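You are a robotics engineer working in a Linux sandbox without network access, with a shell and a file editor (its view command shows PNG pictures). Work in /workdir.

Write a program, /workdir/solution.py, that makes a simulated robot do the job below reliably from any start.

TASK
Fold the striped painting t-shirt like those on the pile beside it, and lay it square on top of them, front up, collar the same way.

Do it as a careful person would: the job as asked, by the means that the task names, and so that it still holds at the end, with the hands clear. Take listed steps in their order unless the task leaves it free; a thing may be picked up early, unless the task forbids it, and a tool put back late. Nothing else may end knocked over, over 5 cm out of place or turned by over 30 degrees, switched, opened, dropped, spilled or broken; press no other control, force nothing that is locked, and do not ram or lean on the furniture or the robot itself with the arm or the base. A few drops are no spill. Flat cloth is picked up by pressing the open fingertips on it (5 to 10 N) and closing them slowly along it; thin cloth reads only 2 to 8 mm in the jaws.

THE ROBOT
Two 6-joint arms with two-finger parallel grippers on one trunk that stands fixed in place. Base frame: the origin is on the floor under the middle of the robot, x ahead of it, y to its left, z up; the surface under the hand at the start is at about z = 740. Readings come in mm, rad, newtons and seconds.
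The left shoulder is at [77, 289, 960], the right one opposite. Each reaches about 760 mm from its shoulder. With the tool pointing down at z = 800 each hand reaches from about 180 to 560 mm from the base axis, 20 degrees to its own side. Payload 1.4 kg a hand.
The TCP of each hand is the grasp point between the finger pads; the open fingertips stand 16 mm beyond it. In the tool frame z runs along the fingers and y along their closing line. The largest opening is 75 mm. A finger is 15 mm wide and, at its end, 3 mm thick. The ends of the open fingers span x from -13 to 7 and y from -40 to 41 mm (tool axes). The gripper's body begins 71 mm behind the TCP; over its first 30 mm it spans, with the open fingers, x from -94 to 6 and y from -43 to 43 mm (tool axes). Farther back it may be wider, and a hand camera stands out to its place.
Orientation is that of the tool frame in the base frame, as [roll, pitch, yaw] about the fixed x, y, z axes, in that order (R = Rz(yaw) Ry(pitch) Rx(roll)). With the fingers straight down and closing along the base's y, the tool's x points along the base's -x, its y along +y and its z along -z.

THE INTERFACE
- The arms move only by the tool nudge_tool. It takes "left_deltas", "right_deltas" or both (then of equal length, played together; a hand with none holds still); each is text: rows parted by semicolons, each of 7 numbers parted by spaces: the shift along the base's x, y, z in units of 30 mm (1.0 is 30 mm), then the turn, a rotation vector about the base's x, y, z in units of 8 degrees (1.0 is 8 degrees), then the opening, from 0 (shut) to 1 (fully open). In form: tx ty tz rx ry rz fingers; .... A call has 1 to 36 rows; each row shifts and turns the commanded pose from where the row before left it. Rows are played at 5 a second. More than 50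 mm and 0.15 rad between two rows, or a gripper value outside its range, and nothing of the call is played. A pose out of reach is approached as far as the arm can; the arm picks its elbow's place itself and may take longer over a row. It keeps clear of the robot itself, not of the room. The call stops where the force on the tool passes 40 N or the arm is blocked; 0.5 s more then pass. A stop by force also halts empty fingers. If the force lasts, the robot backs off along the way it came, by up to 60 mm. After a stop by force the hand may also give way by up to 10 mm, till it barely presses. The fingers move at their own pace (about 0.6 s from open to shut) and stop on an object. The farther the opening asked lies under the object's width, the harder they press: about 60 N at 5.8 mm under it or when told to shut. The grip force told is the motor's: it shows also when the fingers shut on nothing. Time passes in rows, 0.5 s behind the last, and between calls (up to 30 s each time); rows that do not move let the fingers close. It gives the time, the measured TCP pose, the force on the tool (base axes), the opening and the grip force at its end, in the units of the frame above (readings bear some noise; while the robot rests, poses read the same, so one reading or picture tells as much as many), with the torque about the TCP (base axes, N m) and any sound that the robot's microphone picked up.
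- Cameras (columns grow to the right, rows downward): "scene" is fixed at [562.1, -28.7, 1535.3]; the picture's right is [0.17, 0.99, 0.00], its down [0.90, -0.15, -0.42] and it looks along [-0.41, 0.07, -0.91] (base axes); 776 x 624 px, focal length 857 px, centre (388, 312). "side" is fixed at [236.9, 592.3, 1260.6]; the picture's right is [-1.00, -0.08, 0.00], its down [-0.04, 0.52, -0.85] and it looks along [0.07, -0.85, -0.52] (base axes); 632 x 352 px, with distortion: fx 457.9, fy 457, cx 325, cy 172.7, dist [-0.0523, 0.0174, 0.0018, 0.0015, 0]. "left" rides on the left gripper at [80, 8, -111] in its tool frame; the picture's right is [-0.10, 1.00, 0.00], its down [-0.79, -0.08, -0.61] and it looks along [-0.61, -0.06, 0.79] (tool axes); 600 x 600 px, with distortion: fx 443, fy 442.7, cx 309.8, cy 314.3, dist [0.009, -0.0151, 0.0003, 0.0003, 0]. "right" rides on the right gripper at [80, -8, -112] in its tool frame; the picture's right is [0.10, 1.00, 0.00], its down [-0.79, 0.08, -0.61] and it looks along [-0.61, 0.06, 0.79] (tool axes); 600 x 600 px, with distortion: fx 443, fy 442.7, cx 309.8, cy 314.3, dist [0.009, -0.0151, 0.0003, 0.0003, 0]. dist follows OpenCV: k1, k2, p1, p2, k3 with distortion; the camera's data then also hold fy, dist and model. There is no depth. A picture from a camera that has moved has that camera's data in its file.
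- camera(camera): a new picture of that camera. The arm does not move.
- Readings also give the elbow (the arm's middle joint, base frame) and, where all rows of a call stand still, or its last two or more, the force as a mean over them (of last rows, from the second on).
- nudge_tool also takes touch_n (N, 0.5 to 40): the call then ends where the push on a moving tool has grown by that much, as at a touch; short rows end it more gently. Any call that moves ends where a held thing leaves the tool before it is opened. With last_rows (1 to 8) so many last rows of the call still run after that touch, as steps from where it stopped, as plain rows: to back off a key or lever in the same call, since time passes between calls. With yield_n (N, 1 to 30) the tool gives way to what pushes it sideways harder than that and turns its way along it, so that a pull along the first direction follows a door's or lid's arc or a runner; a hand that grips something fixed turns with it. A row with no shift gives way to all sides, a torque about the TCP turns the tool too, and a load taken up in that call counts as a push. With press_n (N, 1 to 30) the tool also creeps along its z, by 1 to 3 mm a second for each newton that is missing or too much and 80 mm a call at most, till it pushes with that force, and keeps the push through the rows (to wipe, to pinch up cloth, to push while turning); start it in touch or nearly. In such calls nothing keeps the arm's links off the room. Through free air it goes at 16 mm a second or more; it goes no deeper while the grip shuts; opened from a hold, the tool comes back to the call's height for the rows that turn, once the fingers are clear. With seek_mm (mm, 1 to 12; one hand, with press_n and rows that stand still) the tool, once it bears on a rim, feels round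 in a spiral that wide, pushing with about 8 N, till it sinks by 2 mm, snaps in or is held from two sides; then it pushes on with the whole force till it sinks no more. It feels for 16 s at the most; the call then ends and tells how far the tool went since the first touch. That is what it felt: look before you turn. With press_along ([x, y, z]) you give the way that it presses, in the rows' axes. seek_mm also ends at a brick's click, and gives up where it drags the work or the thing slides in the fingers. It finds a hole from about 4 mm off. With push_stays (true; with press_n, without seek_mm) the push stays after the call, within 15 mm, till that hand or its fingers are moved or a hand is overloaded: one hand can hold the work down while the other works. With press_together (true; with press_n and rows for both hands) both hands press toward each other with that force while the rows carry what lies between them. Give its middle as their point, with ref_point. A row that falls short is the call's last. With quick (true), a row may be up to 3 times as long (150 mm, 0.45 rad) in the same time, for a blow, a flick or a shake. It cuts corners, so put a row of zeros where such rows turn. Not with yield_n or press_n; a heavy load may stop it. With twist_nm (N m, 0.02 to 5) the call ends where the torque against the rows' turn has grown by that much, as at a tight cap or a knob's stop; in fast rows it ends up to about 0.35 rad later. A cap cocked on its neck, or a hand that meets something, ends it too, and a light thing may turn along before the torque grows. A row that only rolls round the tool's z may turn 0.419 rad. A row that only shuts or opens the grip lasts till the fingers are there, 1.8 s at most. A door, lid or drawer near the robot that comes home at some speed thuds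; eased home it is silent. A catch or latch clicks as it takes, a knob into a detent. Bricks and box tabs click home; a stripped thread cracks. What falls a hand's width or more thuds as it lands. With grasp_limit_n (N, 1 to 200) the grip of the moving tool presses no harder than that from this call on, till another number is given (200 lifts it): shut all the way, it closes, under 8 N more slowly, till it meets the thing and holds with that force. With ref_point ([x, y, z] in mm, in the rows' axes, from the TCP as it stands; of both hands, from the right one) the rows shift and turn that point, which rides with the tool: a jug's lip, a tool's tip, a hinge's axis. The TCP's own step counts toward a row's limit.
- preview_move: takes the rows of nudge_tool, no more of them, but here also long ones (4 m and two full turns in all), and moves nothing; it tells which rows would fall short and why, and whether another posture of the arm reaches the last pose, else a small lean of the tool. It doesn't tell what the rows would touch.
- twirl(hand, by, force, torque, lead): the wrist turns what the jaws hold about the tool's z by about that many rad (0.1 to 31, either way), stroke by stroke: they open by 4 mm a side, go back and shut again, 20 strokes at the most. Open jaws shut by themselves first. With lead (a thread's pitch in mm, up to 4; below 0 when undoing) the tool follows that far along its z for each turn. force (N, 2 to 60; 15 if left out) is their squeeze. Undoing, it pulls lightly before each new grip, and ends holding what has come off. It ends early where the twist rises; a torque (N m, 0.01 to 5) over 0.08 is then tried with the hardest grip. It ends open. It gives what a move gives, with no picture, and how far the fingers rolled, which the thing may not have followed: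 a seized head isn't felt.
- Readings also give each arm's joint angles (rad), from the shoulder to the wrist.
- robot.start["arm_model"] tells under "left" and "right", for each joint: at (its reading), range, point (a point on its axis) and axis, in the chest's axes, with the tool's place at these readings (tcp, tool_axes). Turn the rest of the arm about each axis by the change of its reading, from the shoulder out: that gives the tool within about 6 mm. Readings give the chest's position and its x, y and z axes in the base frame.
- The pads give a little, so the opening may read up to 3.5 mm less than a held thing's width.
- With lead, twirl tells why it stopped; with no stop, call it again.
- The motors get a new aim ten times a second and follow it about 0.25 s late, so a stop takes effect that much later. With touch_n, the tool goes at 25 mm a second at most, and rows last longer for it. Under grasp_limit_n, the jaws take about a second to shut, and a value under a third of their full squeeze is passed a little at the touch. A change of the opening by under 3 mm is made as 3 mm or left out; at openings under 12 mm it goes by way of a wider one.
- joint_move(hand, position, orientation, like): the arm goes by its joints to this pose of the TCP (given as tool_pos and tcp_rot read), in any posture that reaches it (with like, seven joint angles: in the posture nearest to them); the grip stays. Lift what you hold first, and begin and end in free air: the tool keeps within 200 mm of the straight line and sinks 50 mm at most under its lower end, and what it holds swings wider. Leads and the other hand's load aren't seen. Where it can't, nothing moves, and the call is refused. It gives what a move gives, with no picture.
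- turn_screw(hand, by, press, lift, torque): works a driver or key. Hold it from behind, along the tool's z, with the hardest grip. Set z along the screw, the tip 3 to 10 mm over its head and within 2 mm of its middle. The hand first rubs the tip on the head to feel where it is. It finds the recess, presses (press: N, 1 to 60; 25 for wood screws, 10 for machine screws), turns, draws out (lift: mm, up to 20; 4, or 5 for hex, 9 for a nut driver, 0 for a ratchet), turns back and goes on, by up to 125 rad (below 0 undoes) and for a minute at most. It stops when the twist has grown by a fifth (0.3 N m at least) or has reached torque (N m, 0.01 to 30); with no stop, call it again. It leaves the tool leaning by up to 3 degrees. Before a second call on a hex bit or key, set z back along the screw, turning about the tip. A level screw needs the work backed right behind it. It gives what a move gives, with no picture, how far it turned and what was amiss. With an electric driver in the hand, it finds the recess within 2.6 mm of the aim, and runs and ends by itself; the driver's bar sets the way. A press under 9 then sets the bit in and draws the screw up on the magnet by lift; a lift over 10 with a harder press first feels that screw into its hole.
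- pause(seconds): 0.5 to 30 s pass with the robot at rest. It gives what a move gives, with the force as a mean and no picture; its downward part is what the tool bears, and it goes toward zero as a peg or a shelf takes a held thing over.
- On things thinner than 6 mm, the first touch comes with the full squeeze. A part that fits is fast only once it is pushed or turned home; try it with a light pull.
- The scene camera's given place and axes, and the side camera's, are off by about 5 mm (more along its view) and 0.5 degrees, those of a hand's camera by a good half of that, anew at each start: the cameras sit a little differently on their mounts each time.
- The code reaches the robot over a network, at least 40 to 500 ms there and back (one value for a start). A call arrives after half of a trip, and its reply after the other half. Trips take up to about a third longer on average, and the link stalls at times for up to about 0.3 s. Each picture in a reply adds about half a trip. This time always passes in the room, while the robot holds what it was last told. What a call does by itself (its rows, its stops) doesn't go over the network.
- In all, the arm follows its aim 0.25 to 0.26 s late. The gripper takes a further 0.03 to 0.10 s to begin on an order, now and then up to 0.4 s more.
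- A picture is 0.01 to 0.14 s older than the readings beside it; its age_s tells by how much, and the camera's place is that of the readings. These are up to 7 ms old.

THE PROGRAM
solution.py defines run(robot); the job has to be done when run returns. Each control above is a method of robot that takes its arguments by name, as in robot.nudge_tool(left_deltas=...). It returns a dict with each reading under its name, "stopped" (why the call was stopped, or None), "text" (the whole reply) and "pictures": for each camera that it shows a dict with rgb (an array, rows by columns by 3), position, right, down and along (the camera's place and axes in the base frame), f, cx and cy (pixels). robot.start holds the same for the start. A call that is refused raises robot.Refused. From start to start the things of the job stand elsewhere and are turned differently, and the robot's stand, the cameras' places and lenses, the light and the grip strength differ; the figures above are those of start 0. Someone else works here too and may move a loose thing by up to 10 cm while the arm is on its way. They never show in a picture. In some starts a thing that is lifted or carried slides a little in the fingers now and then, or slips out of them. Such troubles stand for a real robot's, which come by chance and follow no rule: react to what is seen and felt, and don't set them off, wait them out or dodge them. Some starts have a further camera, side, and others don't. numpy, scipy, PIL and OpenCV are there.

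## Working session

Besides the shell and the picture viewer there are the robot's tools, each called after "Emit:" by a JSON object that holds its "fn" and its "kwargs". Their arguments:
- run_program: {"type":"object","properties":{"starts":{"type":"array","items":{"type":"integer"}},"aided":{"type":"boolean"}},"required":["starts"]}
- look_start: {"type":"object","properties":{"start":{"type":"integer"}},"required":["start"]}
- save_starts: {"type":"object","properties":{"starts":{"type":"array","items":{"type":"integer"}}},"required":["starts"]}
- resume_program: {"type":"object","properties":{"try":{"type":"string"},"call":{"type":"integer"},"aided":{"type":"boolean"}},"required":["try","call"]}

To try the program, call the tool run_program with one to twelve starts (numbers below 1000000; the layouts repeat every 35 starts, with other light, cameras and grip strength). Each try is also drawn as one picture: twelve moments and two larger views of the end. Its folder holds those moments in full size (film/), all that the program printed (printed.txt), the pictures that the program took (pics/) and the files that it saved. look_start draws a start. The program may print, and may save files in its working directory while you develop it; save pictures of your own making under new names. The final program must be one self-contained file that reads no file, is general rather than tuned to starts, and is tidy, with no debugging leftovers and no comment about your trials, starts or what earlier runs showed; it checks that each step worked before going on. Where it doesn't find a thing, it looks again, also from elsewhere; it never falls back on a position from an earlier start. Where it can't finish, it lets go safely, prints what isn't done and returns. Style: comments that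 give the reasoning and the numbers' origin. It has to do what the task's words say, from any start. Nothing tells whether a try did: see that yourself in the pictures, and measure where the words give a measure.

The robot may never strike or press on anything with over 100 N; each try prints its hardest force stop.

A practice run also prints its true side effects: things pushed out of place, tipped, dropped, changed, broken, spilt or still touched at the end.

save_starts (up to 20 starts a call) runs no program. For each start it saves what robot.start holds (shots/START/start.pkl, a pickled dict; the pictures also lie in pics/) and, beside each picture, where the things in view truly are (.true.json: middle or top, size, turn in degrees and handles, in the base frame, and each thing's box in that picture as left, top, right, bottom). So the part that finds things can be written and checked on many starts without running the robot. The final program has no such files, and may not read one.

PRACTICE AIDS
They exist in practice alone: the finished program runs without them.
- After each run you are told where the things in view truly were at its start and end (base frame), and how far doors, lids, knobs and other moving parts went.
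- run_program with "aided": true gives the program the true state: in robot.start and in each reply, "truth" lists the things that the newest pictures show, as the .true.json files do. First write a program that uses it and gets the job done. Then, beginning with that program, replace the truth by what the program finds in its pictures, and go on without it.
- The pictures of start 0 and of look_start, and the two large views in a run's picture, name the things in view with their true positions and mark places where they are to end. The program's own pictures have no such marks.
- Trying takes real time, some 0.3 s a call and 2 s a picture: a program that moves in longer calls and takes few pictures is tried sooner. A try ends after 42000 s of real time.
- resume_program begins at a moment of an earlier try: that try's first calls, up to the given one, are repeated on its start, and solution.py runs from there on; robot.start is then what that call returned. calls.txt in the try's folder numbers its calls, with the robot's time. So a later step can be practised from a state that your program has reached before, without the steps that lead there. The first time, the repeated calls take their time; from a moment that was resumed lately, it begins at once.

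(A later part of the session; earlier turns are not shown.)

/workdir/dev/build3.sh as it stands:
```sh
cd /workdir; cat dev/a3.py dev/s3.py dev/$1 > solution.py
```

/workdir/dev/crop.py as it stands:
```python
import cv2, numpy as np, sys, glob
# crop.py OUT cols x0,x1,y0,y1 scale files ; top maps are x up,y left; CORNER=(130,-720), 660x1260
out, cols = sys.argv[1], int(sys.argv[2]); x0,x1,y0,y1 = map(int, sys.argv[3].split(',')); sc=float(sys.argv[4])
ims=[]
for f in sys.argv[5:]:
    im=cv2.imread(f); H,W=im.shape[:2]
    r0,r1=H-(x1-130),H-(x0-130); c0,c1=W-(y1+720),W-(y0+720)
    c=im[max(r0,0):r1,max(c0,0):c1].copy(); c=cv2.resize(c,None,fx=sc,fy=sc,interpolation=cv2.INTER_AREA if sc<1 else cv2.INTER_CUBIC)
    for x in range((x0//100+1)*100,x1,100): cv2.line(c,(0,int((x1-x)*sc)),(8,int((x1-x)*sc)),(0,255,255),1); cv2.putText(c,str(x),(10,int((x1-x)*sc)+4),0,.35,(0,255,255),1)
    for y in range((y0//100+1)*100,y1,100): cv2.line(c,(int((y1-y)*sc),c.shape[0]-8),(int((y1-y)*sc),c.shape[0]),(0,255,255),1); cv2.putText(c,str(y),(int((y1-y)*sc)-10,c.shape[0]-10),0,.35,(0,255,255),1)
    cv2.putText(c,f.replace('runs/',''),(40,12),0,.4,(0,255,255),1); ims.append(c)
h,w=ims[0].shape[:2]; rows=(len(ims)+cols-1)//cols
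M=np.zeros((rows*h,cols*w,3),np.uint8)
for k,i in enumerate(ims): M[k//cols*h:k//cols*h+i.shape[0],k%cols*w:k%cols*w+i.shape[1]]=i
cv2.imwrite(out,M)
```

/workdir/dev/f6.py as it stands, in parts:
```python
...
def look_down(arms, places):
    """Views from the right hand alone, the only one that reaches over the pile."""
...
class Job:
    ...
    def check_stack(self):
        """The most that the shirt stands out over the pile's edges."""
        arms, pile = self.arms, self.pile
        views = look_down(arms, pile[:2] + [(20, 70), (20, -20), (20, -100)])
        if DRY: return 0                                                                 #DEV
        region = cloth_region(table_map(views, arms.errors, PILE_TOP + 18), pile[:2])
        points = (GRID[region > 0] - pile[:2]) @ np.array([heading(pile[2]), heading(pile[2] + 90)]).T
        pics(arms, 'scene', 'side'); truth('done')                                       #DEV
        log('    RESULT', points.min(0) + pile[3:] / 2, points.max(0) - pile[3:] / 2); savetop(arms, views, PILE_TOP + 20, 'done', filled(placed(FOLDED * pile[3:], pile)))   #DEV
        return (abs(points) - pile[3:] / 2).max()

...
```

```bash
cd /workdir; cat dev/s3.py; cat dev/dry3.py
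```

```text
# --------------------------------------------------------------------------------------
# Seeing: the hand cameras tell bare table from cloth
# --------------------------------------------------------------------------------------

# Half of the flat shirt's outline, as measured in pictures: (way from the hem to the
# collar, way from the middle line). Hem corner, armpit, cuff, shoulder seam, collar.
HALF_SHIRT = [(0, 166), (264, 167), (248, 205), (336, 260), (346, 252), (408, 143),
              (438, 66), (451, 54), (436, 25)]
# The same for a folded one, from its middle, in parts of its length and width.
HALF_FOLDED = [(-0.49, 0.37), (-0.44, 0.455), (-0.26, 0.485), (0.40, 0.497), (0.46, 0.35),
               (0.50, 0.275), (0.455, 0.13)]
SHIRT, FOLDED = (np.array(half + [(a, -b) for a, b in half[::-1]], float)
                 for half in (HALF_SHIRT, HALF_FOLDED))
PILE_TOP = TABLE + 42       # two folded shirts of 21 mm
PILE_RIM = TABLE + 28       # the height at which the upper one is widest

CELL, CORNER = 2.0, np.array([130.0, -720.0])     # the map of the table
GRID = CORNER + CELL * np.moveaxis(np.mgrid[:330, :630], 0, -1)

# Usual sizes of a hand's errors (see Arms.errors); the wrist joints are the least exact.
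ERROR_SIZES = np.r_[np.radians([0.7, 0.6, 0.6, 1.7, 1.3, 2.0]), 2.5, 2.5, 3.0, 2.5, 2.5, 2.5]


def disc(size):
    return cv2.getStructuringElement(cv2.MORPH_ELLIPSE, (size, size))


def placed(outline, pose):
    """An outline, or one point of it, laid on the table at the pose (x, y, angle)."""
    return pose[:2] + np.asarray(outline) @ np.array([heading(pose[2]), heading(pose[2] + 90)])


class View:
    """A picture of a hand's camera, each pixel marked cloth (1), table (-1) or unknown (0)."""

    def __init__(self, hand, picture, tcps, axes, width):
        self.hand, self.tcp, self.axes = hand, tcps[hand], axes[hand]
        joint_axes, levers = levers_of(tcps, axes)
        self.joint_axes, self.levers = joint_axes[hand], (levers - HOME_LEVERS)[hand]
        self.offset = np.array(picture["position"], float) - self.tcp
        self.frame = np.array([picture[key] for key in ("right", "down", "along")], float)
        self.lens = (np.array([[picture["f"], 0, picture["cx"]],
                               [0, picture.get("fy", picture["f"]), picture["cy"]], [0, 0, 1.0]]),
                     np.array(picture.get("dist", [0] * 5), float))
        rgb = cv2.GaussianBlur(np.asarray(picture["rgb"])[..., :3].astype(np.float32), (0, 0), 1.2)
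        light = rgb.sum(2)
        warmth = (rgb[..., 0] - rgb[..., 2]) / (light + 1)
        free = ~self.own_gripper(light.shape, width)
        # Wood has a warmth of 0.2 to 0.35, the grey cloth about 0, its stripes less. Each
        # camera has its own cast, so the limit is put half way between the two it sees.
        wood = free & (warmth > 0.16)
        wood_warmth, wood_light = ((np.median(warmth[wood]), np.median(light[wood]))
                                   if wood.sum() > 2000 else (0.27, 0.8 * np.median(light[free])))
        grey = free & (light > 0.9 * wood_light) & (warmth < wood_warmth - 0.13)
        grey_warmth = np.median(warmth[grey]) if grey.sum() > 2000 else wood_warmth - 0.26
        wood = warmth > (wood_warmth + grey_warmth) / 2
        self.blueness = grey_warmth - warmth
        # The robot is as grey as the cloth but much darker; the stripes are dark but blue.
        cloth = ~wood & (light > np.where(self.blueness > 0.14, 0.25, 0.6) * wood_light)
        wood &= light > 0.15 * wood_light
        self.rgb = rgb                                                                   #DEV
        self.marks = (cloth.astype(np.float32) - wood) * free

    def rays(self, pixels):
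        """Directions (camera axes) of an array of (column, row)."""
        flat = cv2.undistortPoints(np.float32(pixels).reshape(-1, 1, 2), *self.lens)[:, 0]
        return np.c_[flat, np.ones(len(flat))]

    def own_gripper(self, shape, width):
        """Pixels that may show the hand itself: its outline in the plane of the fingers."""
        rows, columns = np.mgrid[:shape[0]:4, :shape[1]:4]
        rays = self.rays(np.dstack([columns, rows])) @ self.frame @ self.axes
        eye = self.offset @ self.axes
        _, y, z = (eye + rays * (-eye[0] / np.minimum(rays[:, :1], -0.01))).T
        finger = (z < 42) & (abs(abs(y) - width / 2 - 5) < np.interp(z, [-50, 0, 42], [38, 17, 11]))
        hidden = (finger | (z < -50)).reshape(rows.shape)
        return np.kron(hidden, np.ones((4, 4), bool))[:shape[0], :shape[1]]

    def camera(self, errors):
        """The camera's true place and axes."""
        offsets, shift, mount = np.split(errors[self.hand], [6, 9])
        turn, tcp = spin(offsets @ self.joint_axes), self.tcp + offsets @ self.levers + shift
        return tcp + turn @ (self.offset + self.axes @ mount), self.frame @ turn.T

    def edge_rays(self):
        """Rays through some hundred pixels where cloth borders on table."""
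        table = cv2.morphologyEx(np.uint8(self.marks < 0), cv2.MORPH_OPEN, disc(5))
        cloth = cv2.morphologyEx(np.uint8(self.marks > 0), cv2.MORPH_CLOSE, disc(5))
        known = cv2.erode(cv2.morphologyEx(table | cloth, cv2.MORPH_CLOSE, disc(5)), disc(9))
        rows, columns = np.nonzero(cv2.morphologyEx(table, cv2.MORPH_GRADIENT, disc(3)) & known)
        picked = np.random.default_rng(0).permutation(len(rows))[:300]
        return self.rays(np.c_[columns, rows][picked]) if len(picked) else np.zeros((0, 3))

    def on_level(self, rays, errors, z):
        place, frame = self.camera(errors)
        rays = rays @ frame
        return (place + rays * (z - place[2]) / np.minimum(rays[:, 2:], -0.05))[:, :2]

    def from_above(self, image, errors, z):
        """An image of this view drawn on the map, as if all of it lay at the height z."""
        place, frame = self.camera(errors)
        x, y, depth = np.moveaxis(np.float32((at(GRID, z) - place) @ frame.T), -1, 0)
        x, y = x / np.maximum(depth, 1), y / np.maximum(depth, 1)
        (matrix, (k1, k2, *_)), radius = self.lens, x * x + y * y
        scale = np.where((depth > 1) & (radius < 1.2), 1 + radius * (k1 + radius * k2), 1e4)
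        return cv2.remap(np.float32(image), np.float32(matrix[0, 2] + matrix[0, 0] * x * scale),
                         np.float32(matrix[1, 2] + matrix[1, 1] * y * scale), cv2.INTER_LINEAR)


def table_map(views, errors, z):
    """Marks of the map's cells at the height z. A cell through which a view sees the table
    is empty: that takes off what a thick edge hides. Views flatter than 45 degrees are
    inexact, so they only fill the gaps."""
    def merged(marks):
        return np.float32(np.where(marks.min(0) < -0.01, -1, marks.max(0) > 0.01))

    marks = np.array([view.from_above(view.marks, errors, z) for view in views])
    eyes = [view.camera(errors)[0] for view in views]
    steep = merged(marks * [np.linalg.norm(GRID - eye[:2], axis=2) < eye[2] - z for eye in eyes])
    return np.where(steep != 0, steep, merged(marks))


def search(marks, outline, angles):
    """The pose at which an outline fits the map best, to about a centimetre."""
    coarse, cell = cv2.resize(marks, None, fx=1 / 3, fy=1 / 3, interpolation=cv2.INTER_AREA), 3 * CELL
    middle = outline.mean(0)
    half = int(np.linalg.norm(outline - middle, axis=1).max() / cell) + 6
    coarse = np.pad(coarse, half)
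    best = (-np.inf, None)
    for angle in angles:
        corners = placed(outline - middle, np.array([0, 0, angle])) / cell + half
        inside = cv2.fillPoly(np.zeros((2 * half + 1,) * 2, np.float32),
                              [np.int32(np.round(corners[:, ::-1]))], 1)
        scores = cv2.matchTemplate(coarse, 2 * inside - cv2.dilate(inside, disc(9)), cv2.TM_CCORR)
        centre = CORNER + CELL + cell * np.array(np.unravel_index(scores.argmax(), scores.shape))
        if scores.max() > best[0]:
            best = (scores.max(), np.r_[placed(-middle, np.r_[centre, angle]), angle])
    return best[1]


def off_outline(points, outline):
    """Distance of points from an outline that runs clockwise; below 0 inside."""
    sides = np.roll(outline, -1, 0) - outline
    away = points[:, None] - outline
    away = away - sides * np.clip(dot(away, sides) / dot(sides, sides), 0, 1)
    nearest = dot(away, away)[..., 0].argmin(1)
    away, sides = away[np.arange(len(points)), nearest], sides[nearest]
    return np.hypot(*away.T) * np.sign(sides[:, 0] * away[:, 1] - sides[:, 1] * away[:, 0])


def robust_fit(misses, guess, usual, sizes):
    """Gauss-Newton on misses(x) (mm), heeding ever less those that are far off. x is
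    expected to lie within about its sizes of its usual value."""
    x = np.array(guess, float)
    for limit in (30, 20, 14, 10, 7, 5, 4, 3, 3, 3, 3):
        miss = misses(x)
        slopes = np.array([misses(x + step) - miss for step in np.diag(sizes / 200)]).T * 200
        # Neighbouring edge pixels share their errors, so each counts as 4 mm uncertain.
        weights = 1 / (1 + (miss / limit) ** 2) ** 2 / max(4, limit) ** 2
        normal = slopes.T @ (slopes * weights[:, None]) + np.eye(len(x))
        x -= sizes * np.linalg.solve(normal, slopes.T @ (weights * miss) + (x - usual) / sizes)
    return x


def fit_shirt(views, pose, errors):
    """The flat shirt's pose and both hands' errors, from its outline in all the views."""
    rays = [view.edge_rays() for view in views]

    def misses(x):
        points = [view.on_level(ray, x[3:].reshape(2, -1), TABLE + 2) for view, ray in zip(views, rays)]
        return off_outline(np.concatenate(points), placed(SHIRT, x[:3]))

    x = robust_fit(misses, np.r_[pose, errors.ravel()], np.r_[pose, 0 * errors.ravel()],
                   np.r_[50, 50, 20, ERROR_SIZES, ERROR_SIZES])
    return x[:3], x[3:].reshape(2, -1)


def fit_pile(views, errors, guess, z):
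    """Middle, angle, length and width of the pile, from the edges near a guess at these."""
    points = np.concatenate([view.on_level(view.edge_rays(), errors, z) for view in views])
    points = points[abs(off_outline(points, placed(FOLDED * guess[3:], guess))) < 30]
    return robust_fit(lambda x: off_outline(points, placed(FOLDED * x[3:], x)), guess, guess,
                      np.array([50, 50, 20, 5, 5.0]))


def filled(outline):
    """The map's cells inside an outline."""
    corners = np.int32(np.round((outline - CORNER) / CELL * 8))[:, ::-1]
    return cv2.fillPoly(np.zeros(GRID.shape[:2], np.uint8), [corners], 1, shift=3)


def agreement(marks, region):
    """In bands 6 to 16 mm inside and outside a region's edge: the share of the cells that
    are known, and the share of these that show cloth inside and table outside."""
    inner = cv2.erode(region, disc(7)) - cv2.erode(region, disc(17))
    outer = cv2.dilate(region, disc(17)) - cv2.dilate(region, disc(7))
    votes = np.r_[marks[inner > 0], -marks[outer > 0]]
    return (votes != 0).mean(), ((votes > 0).sum() + 100) / ((votes != 0).sum() + 100)


def striped(views, errors, z, outline):
    """How blue the cloth inside an outline is, on average."""
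    inside, blue, cloth = filled(outline) > 0, 0, 1
    for view in views:
        blue += view.from_above(view.blueness * (view.marks > 0), errors, z)[inside].sum()
        cloth += view.from_above(view.marks > 0, errors, z)[inside].sum()
    return blue / cloth


def cloth_region(marks, seed):
    """The piece of cloth at the seed point, without specks and with its paint spots filled."""
    cloth = cv2.morphologyEx(np.uint8(marks > 0), cv2.MORPH_CLOSE, disc(3))
    outlines = cv2.findContours(cv2.morphologyEx(cloth, cv2.MORPH_OPEN, disc(3)),
                                cv2.RETR_EXTERNAL, cv2.CHAIN_APPROX_SIMPLE)[0]
    cell = tuple(float(k) for k in (seed - CORNER)[::-1] / CELL)
    best = max(outlines, key=lambda outline: cv2.pointPolygonTest(outline, cell, True), default=None)
    return cv2.drawContours(0 * cloth, [best], 0, 1, -1) if best is not None else 0 * cloth


class Shape:
    """The partly folded shirt from above. Its own axes go by the first fold, its far edge:
    across, away from the robot, and along, to the left."""

    def __init__(self, region, angle):
        self.region = region
        for _ in range(2):
            self.turn_to(angle)
            stations = np.arange(self.ends[0] + 60, self.ends[1] - 30, 8)
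            far = [self.sides(along)[1] for along in stations]
            angle -= np.degrees(np.arctan(np.polyfit(stations, far, 1)[0]))
        self.turn_to(angle)

    def turn_to(self, angle):
        self.angle, self.axes = angle, np.array([heading(angle), heading(angle + 90)])
        self.across, self.along = self.axes
        self.points = GRID[self.region > 0] @ self.axes.T
        self.ends = np.array([self.points[:, 1].min(), self.points[:, 1].max()])

    def sides(self, along):
        """The near and the far edge at this place along the shirt."""
        across = self.points[abs(self.points[:, 1] - along) < 12, 0]
        return np.array([across.min(), across.max()])

    def edge(self, near, inward):
        """Where a line that runs inward through a point near the outline meets the cloth."""
        line = near + np.arange(-12, 40)[:, None] * inward
        rows, columns = np.int32(np.round((line - CORNER) / CELL)).T
        return line[self.region[rows, columns].argmax()]

    def widths(self):
        return np.array([np.ptp(self.sides(along))
                         for along in np.linspace(self.ends[0] + 50, self.ends[1] - 25, 5)])

    def corners(self, end):
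        """The near and the far corner at the right (0) or left (1) end, in its own axes.
        Corners are rounded, so the side is taken 60 mm and the end 14 mm away from them."""
        outward = 2 * end - 1
        sides = self.sides(self.ends[end] - 60 * outward)
        return np.c_[sides, [outward * (outward * self.points[abs(self.points[:, 0] - x) < 5, 1]).max()
                             for x in sides + [14, -14]]]


"""Kinematic dry run of solution.py (v3): no cloth, perfect arms."""
import sys,os,pickle,json,glob,time,numpy as np
sys.path.insert(0,'/workdir/dev'); from tv3 import truth
from scipy.spatial.transform import Rotation as Rot
PY={}
for sid in map(int,sys.argv[1].split(',')):
    os.makedirs(f'/tmp/dry/start{sid}',exist_ok=True); os.chdir(f'/tmp/dry/start{sid}')
    if os.path.exists('log.txt'): os.remove('log.txt')
    tp,pile=truth(sid)
    ns={'DRY':True,'TRUE':tp,'PILE0':pile['centre'] if pile else [380,-475]}; exec(open('/workdir/solution.py').read(),ns); ns['savetop']=lambda *a,**k:None
    class R:
        Refused=KeyError
        def __init__(s): s.start=pickle.load(open(f'/workdir/shots/{sid%35}/start.pkl','rb')); s.r=dict(s.start)
        def nudge_tool(s,**k):
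            for h in ('left','right'):
                if h+'_deltas' not in k: continue
                p=np.array(s.r[h+'_tool_pos']);Q=Rot.from_euler('xyz',s.r[h+'_tcp_rot']); rows=k[h+'_deltas'].split(';')
                for row in rows:
                    x=np.array(row.split(),float); p=p+30*x[:3];Q=Rot.from_rotvec(np.radians(8*x[3:6]))*Q
                    assert np.linalg.norm(x[:3])*30<=50 and np.linalg.norm(np.radians(8*x[3:6]))<=.15 and 0<=x[6]<=1
                s.r[h+'_tool_pos']=p;s.r[h+'_tcp_rot']=Q.as_euler('xyz');s.r[h+'_width']=max(4,75*x[6])
            s.r['time_s']+=0.2*len(rows)+0.8; s.r['text']=''; s.r['stopped']=None; return dict(s.r)
        def preview_move(s,**k): return {'text':''}
        def camera(s,camera): s.r['time_s']+=.3; return {'pictures':s.start['pictures']}
    t=time.process_time(); r=R(); ns['run'](r); print(sid,'time',round(r.r['time_s']),'cpu',round(time.process_time()-t,1)); sys.stdout.flush(); os.system("grep -E '%s' log.txt | head -60"%(sys.argv[2] if len(sys.argv)>2 else '!!|FAILED'))
```

```bash
cd /workdir; python3 - <<'E'
s=open('dev/f6.py').read()
s=s.replace("look_down(arms, pile[:2] + [(20, 70), (20, -20), (20, -100)])","look_down(arms, pile[:2] + [(0, 50), (10, -25), (20, -100)])")
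open('dev/f6.py','w').write(s)
E
bash dev/build3.sh f6.py; python3 dev/dry3.py 15,5,24 '!!|FAILED|SLIDE'
```

```text
15 time 240 cpu 8.7
    SLIDE [-96  48] [ 316.    94.8  324.6 -191.6]
5 time 237 cpu 8.4
    SLIDE [-92  32] [ 313.3  123.4  321.3 -167.3]
24 time 236 cpu 8.2
    SLIDE [-76   4] [ 294.5  113.6  302.8 -164.7]
numpy/_core/fromnumeric.py:3860: RuntimeWarning: Mean of empty slice.
  return _methods._mean(a, axis=axis, dtype=dtype,
numpy/_core/_methods.py:144: RuntimeWarning: invalid value encountered in divide
  ret = ret.dtype.type(ret / rcount)
```

```bash
cd /workdir; ls runs | tail -3; grep -n "(0, 50), (10, -25)" solution.py | head; python3 -c "import ast;ast.parse(open('solution.py').read());print('ok')"
```

```text
016_start166
016_start168
016_start172
1087:        views = look_down(arms, pile[:2] + [(0, 50), (10, -25), (20, -100)])
ok
```

Emit:
{"fn": "run_program", "kwargs": {"starts": [190,195,199,180,207,193,196,206,209,184,205,188], "aided": true}}

```text
start 190: the program ran to its end; ended at 234 s after 172 calls; force stops 0; side effects: none; picture: runs/017_start190/film.png
truly, at the start (base frame, mm): striped t-shirt middle [466.0, 8.0, 742.0], its own corners (two of the hem, then the upper outer ends) [[189.0, 79.0, 742.0], [310.0, -231.0, 742.0], [664.0, -185.0, 743.0], [481.0, 285.0, 743.0]], the middle of its top edge [655.0, 82.0, 742.0], 100% lying open; folded striped t-shirt middle [330.0, -475.0, 771.0], turned -89.0 degrees; folded striped t-shirt middle [340.0, -471.0, 750.0], turned -91.0 degrees
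truly, at the end (base frame, mm): striped t-shirt middle [321.0, -466.0, 796.0], its own corners (two of the hem, then the upper outer ends) [[411.0, -415.0, 792.0], [408.0, -471.0, 793.0], [346.0, -416.0, 805.0], [337.0, -425.0, 796.0]], the middle of its top edge [426.0, -473.0, 786.0], 26% lying open; folded striped t-shirt middle [324.0, -476.0, 771.0], turned -89.0 degrees; folded striped t-shirt middle [336.0, -477.0, 750.0], turned -91.0 degrees

start 195: the program ran to its end; ended at 258 s after 170 calls; force stops 0; side effects: none; picture: runs/017_start195/film.png
truly, at the start (base frame, mm): striped t-shirt middle [459.0, 41.0, 742.0], its own corners (two of the hem, then the upper outer ends) [[191.0, 137.0, 742.0], [282.0, -183.0, 742.0], [638.0, -170.0, 743.0], [500.0, 315.0, 743.0]], the middle of its top edge [654.0, 97.0, 742.0], 100% lying open; folded striped t-shirt middle [330.0, -425.0, 771.0], turned -89.0 degrees; folded striped t-shirt middle [340.0, -421.0, 750.0], turned -91.0 degrees
truly, at the end (base frame, mm): striped t-shirt middle [328.0, -418.0, 795.0], its own corners (two of the hem, then the upper outer ends) [[421.0, -393.0, 792.0], [428.0, -446.0, 789.0], [319.0, -402.0, 811.0], [331.0, -405.0, 795.0]], the middle of its top edge [440.0, -427.0, 788.0], 29% lying open; folded striped t-shirt middle [339.0, -426.0, 771.0], turned -90.0 degrees; folded striped t-shirt middle [351.0, -427.0, 750.0], turned -91.0 degrees

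start 199: the program ran to its end; ended at 267 s after 196 calls; force stops 0; side effects: none; picture: runs/017_start199/film.png
truly, at the start (base frame, mm): striped t-shirt middle [462.0, 21.0, 742.0], its own corners (two of the hem, then the upper outer ends) [[194.0, 118.0, 742.0], [285.0, -202.0, 742.0], [641.0, -191.0, 743.0], [504.0, 295.0, 743.0]], the middle of its top edge [657.0, 76.0, 742.0], 100% lying open; folded striped t-shirt middle [330.0, -425.0, 771.0], turned -89.0 degrees; folded striped t-shirt middle [340.0, -421.0, 750.0], turned -91.0 degrees
truly, at the end (base frame, mm): striped t-shirt middle [318.0, -418.0, 794.0], its own corners (two of the hem, then the upper outer ends) [[404.0, -377.0, 794.0], [410.0, -438.0, 789.0], [339.0, -374.0, 809.0], [349.0, -353.0, 791.0]], the middle of its top edge [434.0, -414.0, 783.0], 28% lying open; folded striped t-shirt middle [336.0, -429.0, 771.0], turned -89.0 degrees; folded striped t-shirt middle [352.0, -431.0, 750.0], turned -91.0 degrees

start 180: the program ran to its end; ended at 279 s after 178 calls; force stops 0; side effects: none; picture: runs/017_start180/film.png
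truly, at the start (base frame, mm): striped t-shirt middle [455.0, 38.0, 742.0], its own corners (two of the hem, then the upper outer ends) [[176.0, 98.0, 742.0], [308.0, -207.0, 742.0], [660.0, -149.0, 743.0], [460.0, 315.0, 743.0]], the middle of its top edge [641.0, 118.0, 742.0], 100% lying open; folded striped t-shirt middle [330.0, -425.0, 771.0], turned -89.0 degrees; folded striped t-shirt middle [340.0, -421.0, 750.0], turned -91.0 degrees
truly, at the end (base frame, mm): striped t-shirt middle [346.0, -417.0, 795.0], its own corners (two of the hem, then the upper outer ends) [[434.0, -388.0, 793.0], [436.0, -441.0, 788.0], [361.0, -370.0, 807.0], [364.0, -344.0, 796.0]], the middle of its top edge [456.0, -411.0, 782.0], 28% lying open; folded striped t-shirt middle [344.0, -421.0, 771.0], turned -90.0 degrees; folded striped t-shirt middle [359.0, -425.0, 750.0], turned -91.0 degrees

start 207: the program ran to its end; ended at 259 s after 173 calls; force stops 0; side effects: none; picture: runs/017_start207/film.png
truly, at the start (base frame, mm): striped t-shirt middle [435.0, -88.0, 742.0], its own corners (two of the hem, then the upper outer ends) [[236.0, 116.0, 742.0], [178.0, -212.0, 742.0], [505.0, -356.0, 743.0], [592.0, 141.0, 743.0]], the middle of its top edge [635.0, -123.0, 742.0], 100% lying open; folded striped t-shirt middle [330.0, -525.0, 771.0], turned -89.0 degrees; folded striped t-shirt middle [340.0, -521.0, 750.0], turned -91.0 degrees
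truly, at the end (base frame, mm): striped t-shirt middle [339.0, -529.0, 793.0], its own corners (two of the hem, then the upper outer ends) [[439.0, -503.0, 801.0], [438.0, -565.0, 790.0], [366.0, -485.0, 804.0], [367.0, -515.0, 792.0]], the middle of its top edge [443.0, -525.0, 794.0], 29% lying open; folded striped t-shirt middle [345.0, -521.0, 771.0], turned -91.0 degrees; folded striped t-shirt middle [360.0, -526.0, 750.0], turned -91.0 degrees

start 193: the program ran to its end; ended at 220 s after 155 calls; force stops 0; side effects: none; picture: runs/017_start193/film.png
truly, at the start (base frame, mm): striped t-shirt middle [493.0, -70.0, 742.0], its own corners (two of the hem, then the upper outer ends) [[330.0, 164.0, 742.0], [219.0, -150.0, 742.0], [517.0, -346.0, 743.0], [685.0, 130.0, 743.0]], the middle of its top edge [684.0, -137.0, 742.0], 100% lying open; folded striped t-shirt middle [380.0, -525.0, 771.0], turned -89.0 degrees; folded striped t-shirt middle [390.0, -521.0, 750.0], turned -91.0 degrees
truly, at the end (base frame, mm): striped t-shirt middle [366.0, -512.0, 793.0], its own corners (two of the hem, then the upper outer ends) [[459.0, -455.0, 800.0], [455.0, -510.0, 787.0], [375.0, -480.0, 790.0], [346.0, -478.0, 790.0]], the middle of its top edge [480.0, -528.0, 786.0], 29% lying open; folded striped t-shirt middle [382.0, -528.0, 771.0], turned -87.0 degrees; folded striped t-shirt middle [397.0, -523.0, 750.0], turned -91.0 degrees
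Not done: the shirt does not lie square on the pile.

start 196: the program ran to its end; ended at 271 s after 171 calls; force stops 0; side effects: none; picture: runs/017_start196/film.png
truly, at the start (base frame, mm): striped t-shirt middle [411.0, 65.0, 742.0], its own corners (two of the hem, then the upper outer ends) [[172.0, 221.0, 742.0], [188.0, -112.0, 742.0], [538.0, -181.0, 743.0], [514.0, 323.0, 743.0]], the middle of its top edge [614.0, 75.0, 742.0], 100% lying open; folded striped t-shirt middle [330.0, -425.0, 771.0], turned -89.0 degrees; folded striped t-shirt middle [340.0, -421.0, 750.0], turned -91.0 degrees
truly, at the end (base frame, mm): striped t-shirt middle [325.0, -415.0, 796.0], its own corners (two of the hem, then the upper outer ends) [[416.0, -386.0, 792.0], [415.0, -425.0, 789.0], [349.0, -366.0, 815.0], [322.0, -347.0, 792.0]], the middle of its top edge [433.0, -416.0, 785.0], 25% lying open; folded striped t-shirt middle [337.0, -428.0, 771.0], turned -89.0 degrees; folded striped t-shirt middle [351.0, -432.0, 750.0], turned -91.0 degrees

start 206: the program ran to its end; ended at 267 s after 196 calls; force stops 0; side effects: none; picture: runs/017_start206/film.png
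truly, at the start (base frame, mm): striped t-shirt middle [416.0, 103.0, 742.0], its own corners (two of the hem, then the upper outer ends) [[184.0, 269.0, 742.0], [185.0, -64.0, 742.0], [532.0, -149.0, 743.0], [530.0, 356.0, 743.0]], the middle of its top edge [619.0, 104.0, 742.0], 100% lying open; folded striped t-shirt middle [330.0, -375.0, 771.0], turned -89.0 degrees; folded striped t-shirt middle [340.0, -371.0, 750.0], turned -91.0 degrees
truly, at the end (base frame, mm): striped t-shirt middle [312.0, -358.0, 792.0], its own corners (two of the hem, then the upper outer ends) [[398.0, -297.0, 789.0], [395.0, -359.0, 788.0], [365.0, -335.0, 787.0], [320.0, -267.0, 765.0]], the middle of its top edge [423.0, -371.0, 783.0], 29% lying open; folded striped t-shirt middle [342.0, -381.0, 771.0], turned -91.0 degrees; folded striped t-shirt middle [359.0, -381.0, 750.0], turned -93.0 degrees

start 209: the program ran to its end; ended at 300 s after 187 calls; force stops 0; side effects: none; picture: runs/017_start209/film.png
truly, at the start (base frame, mm): striped t-shirt middle [451.0, 79.0, 742.0], its own corners (two of the hem, then the upper outer ends) [[191.0, 198.0, 742.0], [256.0, -129.0, 742.0], [613.0, -146.0, 743.0], [514.0, 349.0, 743.0]], the middle of its top edge [650.0, 119.0, 742.0], 100% lying open; folded striped t-shirt middle [330.0, -375.0, 771.0], turned -89.0 degrees; folded striped t-shirt middle [340.0, -371.0, 750.0], turned -91.0 degrees
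truly, at the end (base frame, mm): striped t-shirt middle [310.0, -368.0, 794.0], its own corners (two of the hem, then the upper outer ends) [[406.0, -320.0, 792.0], [404.0, -385.0, 789.0], [331.0, -329.0, 808.0], [345.0, -324.0, 791.0]], the middle of its top edge [418.0, -383.0, 787.0], 29% lying open; folded striped t-shirt middle [318.0, -379.0, 771.0], turned -89.0 degrees; folded striped t-shirt middle [330.0, -380.0, 750.0], turned -92.0 degrees

start 184: the program ran to its end; ended at 220 s after 169 calls; force stops 0; side effects: none; picture: runs/017_start184/film.png
truly, at the start (base frame, mm): striped t-shirt middle [528.0, 93.0, 742.0], its own corners (two of the hem, then the upper outer ends) [[302.0, 267.0, 742.0], [291.0, -66.0, 742.0], [635.0, -163.0, 743.0], [651.0, 342.0, 743.0]], the middle of its top edge [731.0, 87.0, 742.0], 100% lying open; folded striped t-shirt middle [430.0, -325.0, 771.0], turned -89.0 degrees; folded striped t-shirt middle [440.0, -320.0, 750.0], turned -91.0 degrees
truly, at the end (base frame, mm): striped t-shirt middle [422.0, -325.0, 795.0], its own corners (two of the hem, then the upper outer ends) [[522.0, -301.0, 791.0], [516.0, -350.0, 790.0], [455.0, -275.0, 809.0], [428.0, -274.0, 790.0]], the middle of its top edge [530.0, -326.0, 788.0], 27% lying open; folded striped t-shirt middle [427.0, -324.0, 771.0], turned -91.0 degrees; folded striped t-shirt middle [437.0, -329.0, 750.0], turned -91.0 degrees

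start 205: the program ran to its end; ended at 267 s after 190 calls; force stops 0; side effects: none; picture: runs/017_start205/film.png
truly, at the start (base frame, mm): striped t-shirt middle [436.0, -28.0, 742.0], its own corners (two of the hem, then the upper outer ends) [[199.0, 130.0, 742.0], [211.0, -203.0, 742.0], [560.0, -276.0, 743.0], [542.0, 229.0, 743.0]], the middle of its top edge [639.0, -20.0, 742.0], 100% lying open; folded striped t-shirt middle [380.0, -475.0, 771.0], turned -89.0 degrees; folded striped t-shirt middle [390.0, -471.0, 750.0], turned -91.0 degrees
truly, at the end (base frame, mm): striped t-shirt middle [361.0, -468.0, 793.0], its own corners (two of the hem, then the upper outer ends) [[459.0, -402.0, 792.0], [462.0, -493.0, 789.0], [388.0, -420.0, 804.0], [360.0, -444.0, 797.0]], the middle of its top edge [470.0, -466.0, 789.0], 28% lying open; folded striped t-shirt middle [375.0, -473.0, 771.0], turned -87.0 degrees; folded striped t-shirt middle [388.0, -476.0, 750.0], turned -91.0 degrees

start 188: the program ran to its end; ended at 272 s after 189 calls; force stops 0; side effects: none; picture: runs/017_start188/film.png
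truly, at the start (base frame, mm): striped t-shirt middle [474.0, 16.0, 742.0], its own corners (two of the hem, then the upper outer ends) [[211.0, 127.0, 742.0], [285.0, -197.0, 742.0], [642.0, -204.0, 743.0], [530.0, 288.0, 743.0]], the middle of its top edge [672.0, 61.0, 742.0], 100% lying open; folded striped t-shirt middle [330.0, -425.0, 771.0], turned -89.0 degrees; folded striped t-shirt middle [340.0, -421.0, 750.0], turned -91.0 degrees
truly, at the end (base frame, mm): striped t-shirt middle [312.0, -419.0, 796.0], its own corners (two of the hem, then the upper outer ends) [[411.0, -380.0, 791.0], [405.0, -429.0, 797.0], [323.0, -377.0, 800.0], [312.0, -418.0, 793.0]], the middle of its top edge [418.0, -424.0, 794.0], 27% lying open; folded striped t-shirt middle [327.0, -429.0, 771.0], turned -89.0 degrees; folded striped t-shirt middle [342.0, -431.0, 750.0], turned -92.0 degrees
```

```bash
cd /workdir; ST="190 195 199 180 207 193 196 206 209 184 205 188"; for s in $ST; do echo "== $s"; grep -E 'VARIANT|FAILED|TROUBLE|SLIDE|widths|RESULT|skew |STOPPED' runs/017_start$s/log.txt | sed -e "s/'lift.*'squeeze/'squeeze/; s/, 'wider.*//; s/ends.*widths/widths/" | cut -c1-150; done; cat dev/an3.py
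```

```text
== 190
VARIANT {'roll': 6, 'depth': 7, 'squeeze': 3, 'skew': -2
    SLIDE [-96  48] [ 315.7   98.   326.3 -188.4]
    SHAPE angle -14.7 widths [266.9 330.1 252.8 254.9 248. ]
    SHAPE angle -13.7 widths [178.5 177.1 176.7 181.5 171.3]
    skew -8.3
    RESULT [5.  5.1] [ 4.  13.3]
    RESULT [ 8.3 -0.6] [2.7 6.5]
== 195
VARIANT {'roll': 8, 'depth': 7, 'squeeze': 4, 'skew': -2
    SLIDE [-72  -8] [ 292.8  135.2  300.1 -144.1]
    SHAPE angle -15.3 widths [266.1 322.6 254.5 265.6 265.2]
    SHAPE angle -14.4 widths [184.3 183.9 183.4 189.2 182.9]
    skew 0.2
    RESULT [ 5.8 -0.8] [-2.2 12.3]
    RESULT [ 7.  -4.1] [ 4.7 10.6]
== 199
VARIANT {'roll': 6, 'depth': 11, 'squeeze': 4, 'skew': -2
    SLIDE [-76   4] [ 295.2  115.   304.2 -163.3]
    SHAPE angle -13.7 widths [266.8 327.  245.  261.  250.2]
    SHAPE angle -13.0 widths [173.4 173.1 179.9 184.7 174.6]
    skew -7.9
    RESULT [-5.1  1.8] [-5.1 12.8]
    RESULT [ 3.2 -2.3] [2.8 0.1]
== 180
VARIANT {'roll': 8, 'depth': 11, 'squeeze': 3, 'skew': -2
    SLIDE [-88  32] [ 309.3  125.7  320.  -163.4]
    SHAPE angle -14.2 widths [261.9 336.2 256.6 254.2 242.1]
    SHAPE angle -12.7 widths [183.3 181.8 184.4 184.4 171.2]
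    skew -7.8
    RESULT [ 5.6 -4.5] [9.9 7. ]
    RESULT [ 3.1 -5.2] [-0.7  1.2]
== 207
VARIANT {'roll': 6, 'depth': 7, 'squeeze': 4, 'skew': -6
    SHAPE angle -11.6 widths [261.3 333.3 235.7 253.4 251.7]
    SHAPE angle -10.7 widths [184.  179.6 179.2 185.2 182.9]
    skew -10.5
    RESULT [  5.7 -12.6] [7.4 3.1]
    RESULT [ 6.6 -7.7] [3.6 6.2]
== 193
VARIANT {'roll': 8, 'depth': 7, 'squeeze': 4, 'skew': -6
    SHAPE angle -12.9 widths [262.9 335.7 251.4 247.9 242.4]
    SHAPE angle -12.1 widths [185.9 175.  176.7 181.  177.4]
    skew -4.7
    RESULT [-0.5  6.5] [-4.6 27.1]
    RESULT [ 4.6 -7. ] [2.8 7. ]
== 196
VARIANT {'roll': 6, 'depth': 11, 'squeeze': 3, 'skew': -6
    SHAPE angle -13.2 widths [264.3 327.7 250.  255.4 251.1]
    SHAPE angle -14.1 widths [162.5 165.9 168.8 172.7 168.8]
    skew -13.3
    RESULT [ 2.6 10.2] [-1.9  9.9]
    RESULT [7.1 4. ] [-0.7  2.2]
== 206
VARIANT {'roll': 8, 'depth': 11, 'squeeze': 4, 'skew': -6
    SHAPE angle -12.5 widths [266.8 329.5 238.8 250.1 244.9]
    SHAPE angle -11.7 widths [174.5 175.8 177.8 180.  174.2]
    skew -9.1
    RESULT [-9.7  0.1] [-14.5  21.7]
    RESULT [-2.7 -7.4] [4.8 5.6]
== 209
VARIANT {'roll': 6, 'depth': 7, 'squeeze': 4, 'skew': -4
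    SLIDE [-56 -24] [275.7 186.  278.7 -89. ]
    SHAPE angle -13.7 widths [267.2 329.  237.8 255.7 248.4]
    SHAPE angle -13.3 widths [183.1 181.2 180.2 186.2 183.5]
    skew -7.5
    RESULT [ 6.1 -1.2] [-1.4 16.7]
    RESULT [  7.1 -10.6] [0.6 3.8]
== 184
VARIANT {'roll': 8, 'depth': 7, 'squeeze': 3, 'skew': -4
    SLIDE [-60 -40] [329.4 233.5 328.6 -36.6]
    SHAPE angle -11.6 widths [259.7 338.  246.4 252.5 245.9]
    SHAPE angle -11.4 widths [182.  181.2 177.3 180.8 175.3]
    skew -6.2
    RESULT [ 4.1 -1.2] [5.3 0.9]
    RESULT [4.2 0.8] [-1.5  7.1]
== 205
VARIANT {'roll': 6, 'depth': 11, 'squeeze': 4, 'skew': -4
    SHAPE angle -14.0 widths [255.6 331.3 237.7 245.5 232.3]
    SHAPE angle -13.3 widths [177.3 178.2 179.5 186.1 178.9]
    skew -1.7
    RESULT [ 0.7 -3.3] [-1.9 15.5]
    RESULT [5. 5.] [ 4.6 22.8]
== 188
VARIANT {'roll': 8, 'depth': 11, 'squeeze': 4, 'skew': -4
    SLIDE [-76  -4] [ 296.2  119.8  305.  -155.1]
    SHAPE angle -13.4 widths [266.7 330.5 254.6 256.7 248.4]
    SHAPE angle -13.3 widths [174.9 173.4 175.8 184.8 180.7]
    skew -6.2
    RESULT [2.6 5.1] [-8.5 15. ]
    RESULT [ 8.  -2.7] [-3.6  6. ]
import sys; sys.path.insert(0,'/workdir/dev')
from ld import *
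np.set_printoptions(precision=0)
for s in sys.argv[2:]:
    R=Run('/workdir/runs/%s_start%s'%(sys.argv[1],s)); t=R.log; m=re.search(r'^(\.\.|!!) drag.*end (.*)$',t,re.M)
    if not m: continue
    pile=nums(re.findall(r'PILE \[(.*?)\]',t[:m.start()])[-1]); A=np.array([heading(pile[2]),heading(pile[2]+90)]); loc=lambda p:(np.asarray(p)[...,:2]-pile[:2])@A.T
    off=nums(re.findall(r'OFF (.*)',t[:m.start()])[-1]); seg=t[m.start():]
    out=[]
    for tag in ('drag','S4'):
        q=re.search(r'^(\.\.|!!) %s .*end (.*)$'%tag,seg,re.M); e=nums(q[2]).reshape(2,6); o=nums(re.search(r'off \[(.*?)\]',seg[q.start():])[1]).reshape(2,3)
        out.append(loc(e[:,:3]+o).ravel())
    tr=nums(re.search(r'TRUTH done hirt (.*)',seg)[1]); q=re.search(r'TRUTH done t up (.*)',seg); up=nums(q[1]) if q else np.r_[pile[:2],0,pile[2]-90]
    # fold end and shoulders from the views
    tag=[k for k,(tg,f) in enumerate(R.P) if tg.startswith('S4')][-1]; fs=[f for tg,f in R.P[tag:] if tg.startswith('see pile') and 'right' in f][:3]
    V=[R.view(f,75) for f in fs]; reg=cloth_region(table_map(V,R.errors,805),pile[:2]); P=loc(GRID[reg>0])
    sd=[(P[abs(P[:,0]-a)<6,1].max(),P[abs(P[:,0]-a)<6,1].min()) for a in (-85,0,65)]
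    print(s,'off',off,'slab',loc(up[:2]),round(up[3]+90-pile[2]),'drag',out[0],'end',out[1],'hem',loc(tr[3:9].reshape(2,3)).ravel(),'neck',loc(tr[15:17]),'mid',loc(tr[:2]),'sides',np.ravel(sd),'len',P[:,0].min().round(),P[:,0].max().round(),'cut',seg[:seg.index('[release]')].count('CUT'))
```

```bash
cd /workdir; ST="190 195 199 180 207 193 196 206 209 184 205 188"; F=""; for s in $ST; do F="$F $(ls runs/017_start$s/top*_done.png | head -1)"; done; python3 dev/crop.py /tmp/a.png 4 270,600,-350,-10 1.1 $F
```

```text
(no output)
```

View /tmp/a.png

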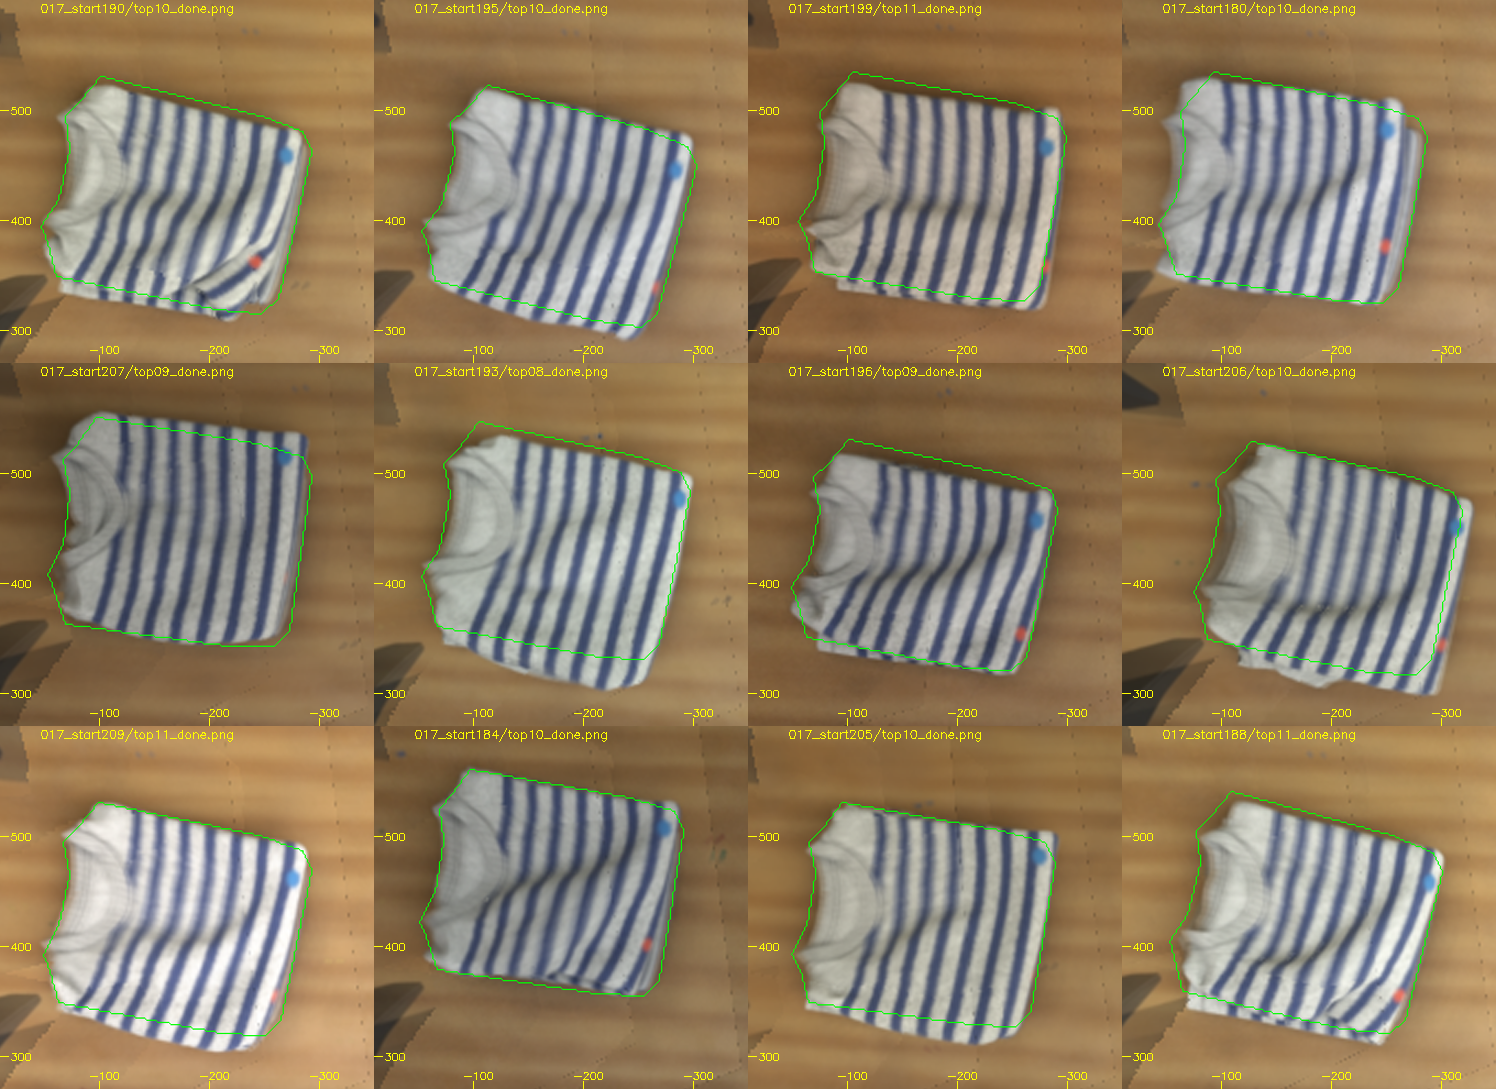

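```bash
cd /workdir; ST="190 195 199 180 207 193 196 206 209 184 205 188"; python3 dev/an3.py 017 $ST 2>&1 | sed -e 's/\. / /g; s/\.\]/]/g; s/  */ /g' | cut -c1-260; cat dev/ld.py | head -40; cat dev/picat.py
```

```text
190 off [0 2 1] slab [-1 1] 0 drag [-159 68 -161 -68] end [ 70 67 59 -68] hem [87 59 82 4] neck [99 0] mid [-5 12] sides [ 83 -83 100 -83 106 -86] len -108.0 115.0 cut 0
195 off [ 0 -3 -0] slab [3 3] -1 drag [-155 74 -159 -72] end [ 64 73 64 -73] hem [ 85 35 92 -17] neck [105 -0] mid [-8 10] sides [ 99 -92 104 -91 100 -87] len -108.0 110.0 cut 0
199 off [-3 -6 3] slab [2 4] -1 drag [-163 66 -165 -61] end [ 69 63 60 -63] hem [73 54 75 -8] neck [100 14] mid [-15 16] sides [ 94 -89 101 -81 104 -80] len -118.0 107.0 cut 1
180 off [-4 -4 2] slab [-0 -0] 0 drag [-156 70 -149 -61] end [ 71 67 64 -65] hem [ 91 32 92 -21] neck [113 8] mid [2 4] sides [ 91 -95 96 -93 99 -87] len -108.0 121.0 cut 1
207 off [-0 -0 2] slab [-0 6] -1 drag [-156 68 -153 -74] end [ 68 67 60 -74] hem [ 94 23 94 -35] neck [93 2] mid [-5 -1] sides [ 84 -106 99 -102 91 -99] len -107.0 123.0 cut 0
193 off [ 0 -11 1] slab [-2 3] -1 drag [-155 70 -156 -68] end [ 68 70 62 -67] hem [79 71 72 17] neck [95 -4] mid [-17 21] sides [115 -84 120 -85 108 -87] len -114.0 106.0 cut 0
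196 off [-1 2 2] slab [1 4] -1 drag [-170 57 -167 -57] end [ 68 56 55 -55] hem [81 43 78 5] neck [98 13] mid [-10 17] sides [ 90 -81 96 -79 102 -77] len -110.0 109.0 cut 0
206 off [ -8 -24 -0] slab [-1 3] -1 drag [-169 65 -165 -65] end [ 64 64 58 -67] hem [61 76 58 19] neck [86 4] mid [-25 21] sides [102 -83 113 -89 104 -91] len -123.0 95.0 cut 0
209 off [-2 4 2] slab [-2 4] -1 drag [-155 70 -160 -71] end [ 68 74 61 -71] hem [88 58 82 -5] neck [98 -5] mid [-9 16] sides [102 -90 108 -90 101 -93] len -107.0 110.0 cut 0
184 off [-4 4 2] slab [1 4] 0 drag [-165 72 -164 -68] end [ 66 67 62 -69] hem [ 97 28 90 -21] neck [104 3] mid [-4 4] sides [ 87 -90 88 -89 93 -92] len -109.0 116.0 cut 0
205 off [-3 4 4] slab [1 1] 0 drag [-169 66 -173 -67] end [ 64 64 62 -69] hem [ 88 68 87 -21] neck [96 3] mid [-13 7] sides [102 -92 107 -87 99 -89] len -111.0 108.0 cut 0
188 off [ 1 1 -1] slab [-0 5] -1 drag [-157 66 -158 -67] end [ 66 64 60 -66] hem [86 51 78 3] neck [91 6] mid [-14 14] sides [ 97 -86 103 -85 107 -87] len -110.0 103.0 cut 0
"""offline loading of a run's hand-camera pictures as Views"""
import sys,json,pickle,glob,os,re,numpy as np,cv2
sys.path.insert(0,'/workdir/dev')
from picat import pics as plist
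S={}
exec(open('/workdir/dev/a3.py').read()+open('/workdir/dev/s3.py').read(),S)
globals().update({k:v for k,v in S.items() if not k.startswith('__') and k!='log'})
def pic(f):
    p=json.load(open(f[:-4]+'.json')); p['rgb']=cv2.imread(f)[...,::-1]; return p
class Run:
    def __init__(s,d):
        s.d=d; s.P=plist(d); s.log=open(d+'/log.txt').read()
        tops=sorted(glob.glob(d+'/top*.pkl')); s.tops=[pickle.load(open(t,'rb')) for t in tops]
        s.errors=s.tops[-1][0]; s.mount={}
        for k,h in enumerate(HANDS):
            p=pic([f for t,f in s.P if h in f][0]); _,tcp,axes=[v for v in s.tops[0][1] if v[0]==k][0]
            s.mount[k]=((np.array(p['position'])-tcp)@axes, np.array([p[x] for x in ('right','down','along')])@axes)
    def files(s,tag,hand): return [f for t,f in s.P if t==tag and HANDS[hand] in os.path.basename(f)]
    def view(s,f,width):
        k=int('right' in os.path.basename(f)); p=pic(f); off,fr=s.mount[k]
        axes=np.array([p[x] for x in ('right','down','along')]).T@fr; tcp=np.array(p['position'])-axes@off
        tcps=np.array([[430.,280,850],[430,-280,850]]); ax=np.array([FINGERS_DOWN]*2); tcps[k]=tcp; ax[k]=axes
        return View(k,p,tcps,ax,width)
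    def tips(s,v):
        o=s.errors[v.hand]; ax=spin(o[:6]@v.joint_axes)@v.axes
        return v.tcp+o[:6]@v.levers+at(o[6:9],0)+16*ax[:,2], ax
def nums(t): return np.array([float(x) for x in re.findall(r'-?\d+\.?\d*(?:e-?\d+)?',t)])
def px(xy): return tuple(int(round(k)) for k in ((np.asarray(xy)[:2]-CORNER)/CELL*6)[::-1])
"""picat.py RUNDIR : list of pictures by the tag of the move before them;  picat.py tag1:cam,tag2:cam RUN..."""
import sys,re,glob,os
def pics(d):
    calls=[l.split() for l in open(d+'/calls.txt')]; moves=[(float(m.group(2)),m.group(1)) for m in re.finditer(r'^\[(.*?)\] rows \d+ t=([\d.]+)',open(d+'/log.txt').read(),re.M)]
    files=sorted(f for f in glob.glob(d+'/pics/*.png') if not os.path.basename(f).startswith('000')); out=[]; k=-1; tag=''; seen={}; j=0
    for c in calls:
        if c[3]=='nudge_tool':
            k+=1; t=moves[k][1] if k<len(moves) else '?'
            if t!=tag: seen[t]=seen.get(t,0)+1
            tag=t
        if c[3]=='camera' and j<len(files): out.append((tag+str(seen.get(tag,0)),files[j])); j+=1
    assert j==len(files),(j,len(files))
    return out
if __name__=='__main__':
    if len(sys.argv)==2: print(' '.join('%s:%s'%(t,os.path.basename(f)[:-4]) for t,f in pics(sys.argv[1])))
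    else:
        for d in sys.argv[2:]:
            P=pics(d)
            for w in sys.argv[1].split(','):
                tag,cam=w.split(':'); m=[f for t,f in P if t==tag.replace('_',' ') and cam in os.path.basename(f)]
                print(m[-1] if m else '/workdir/dev/blank.png')
```

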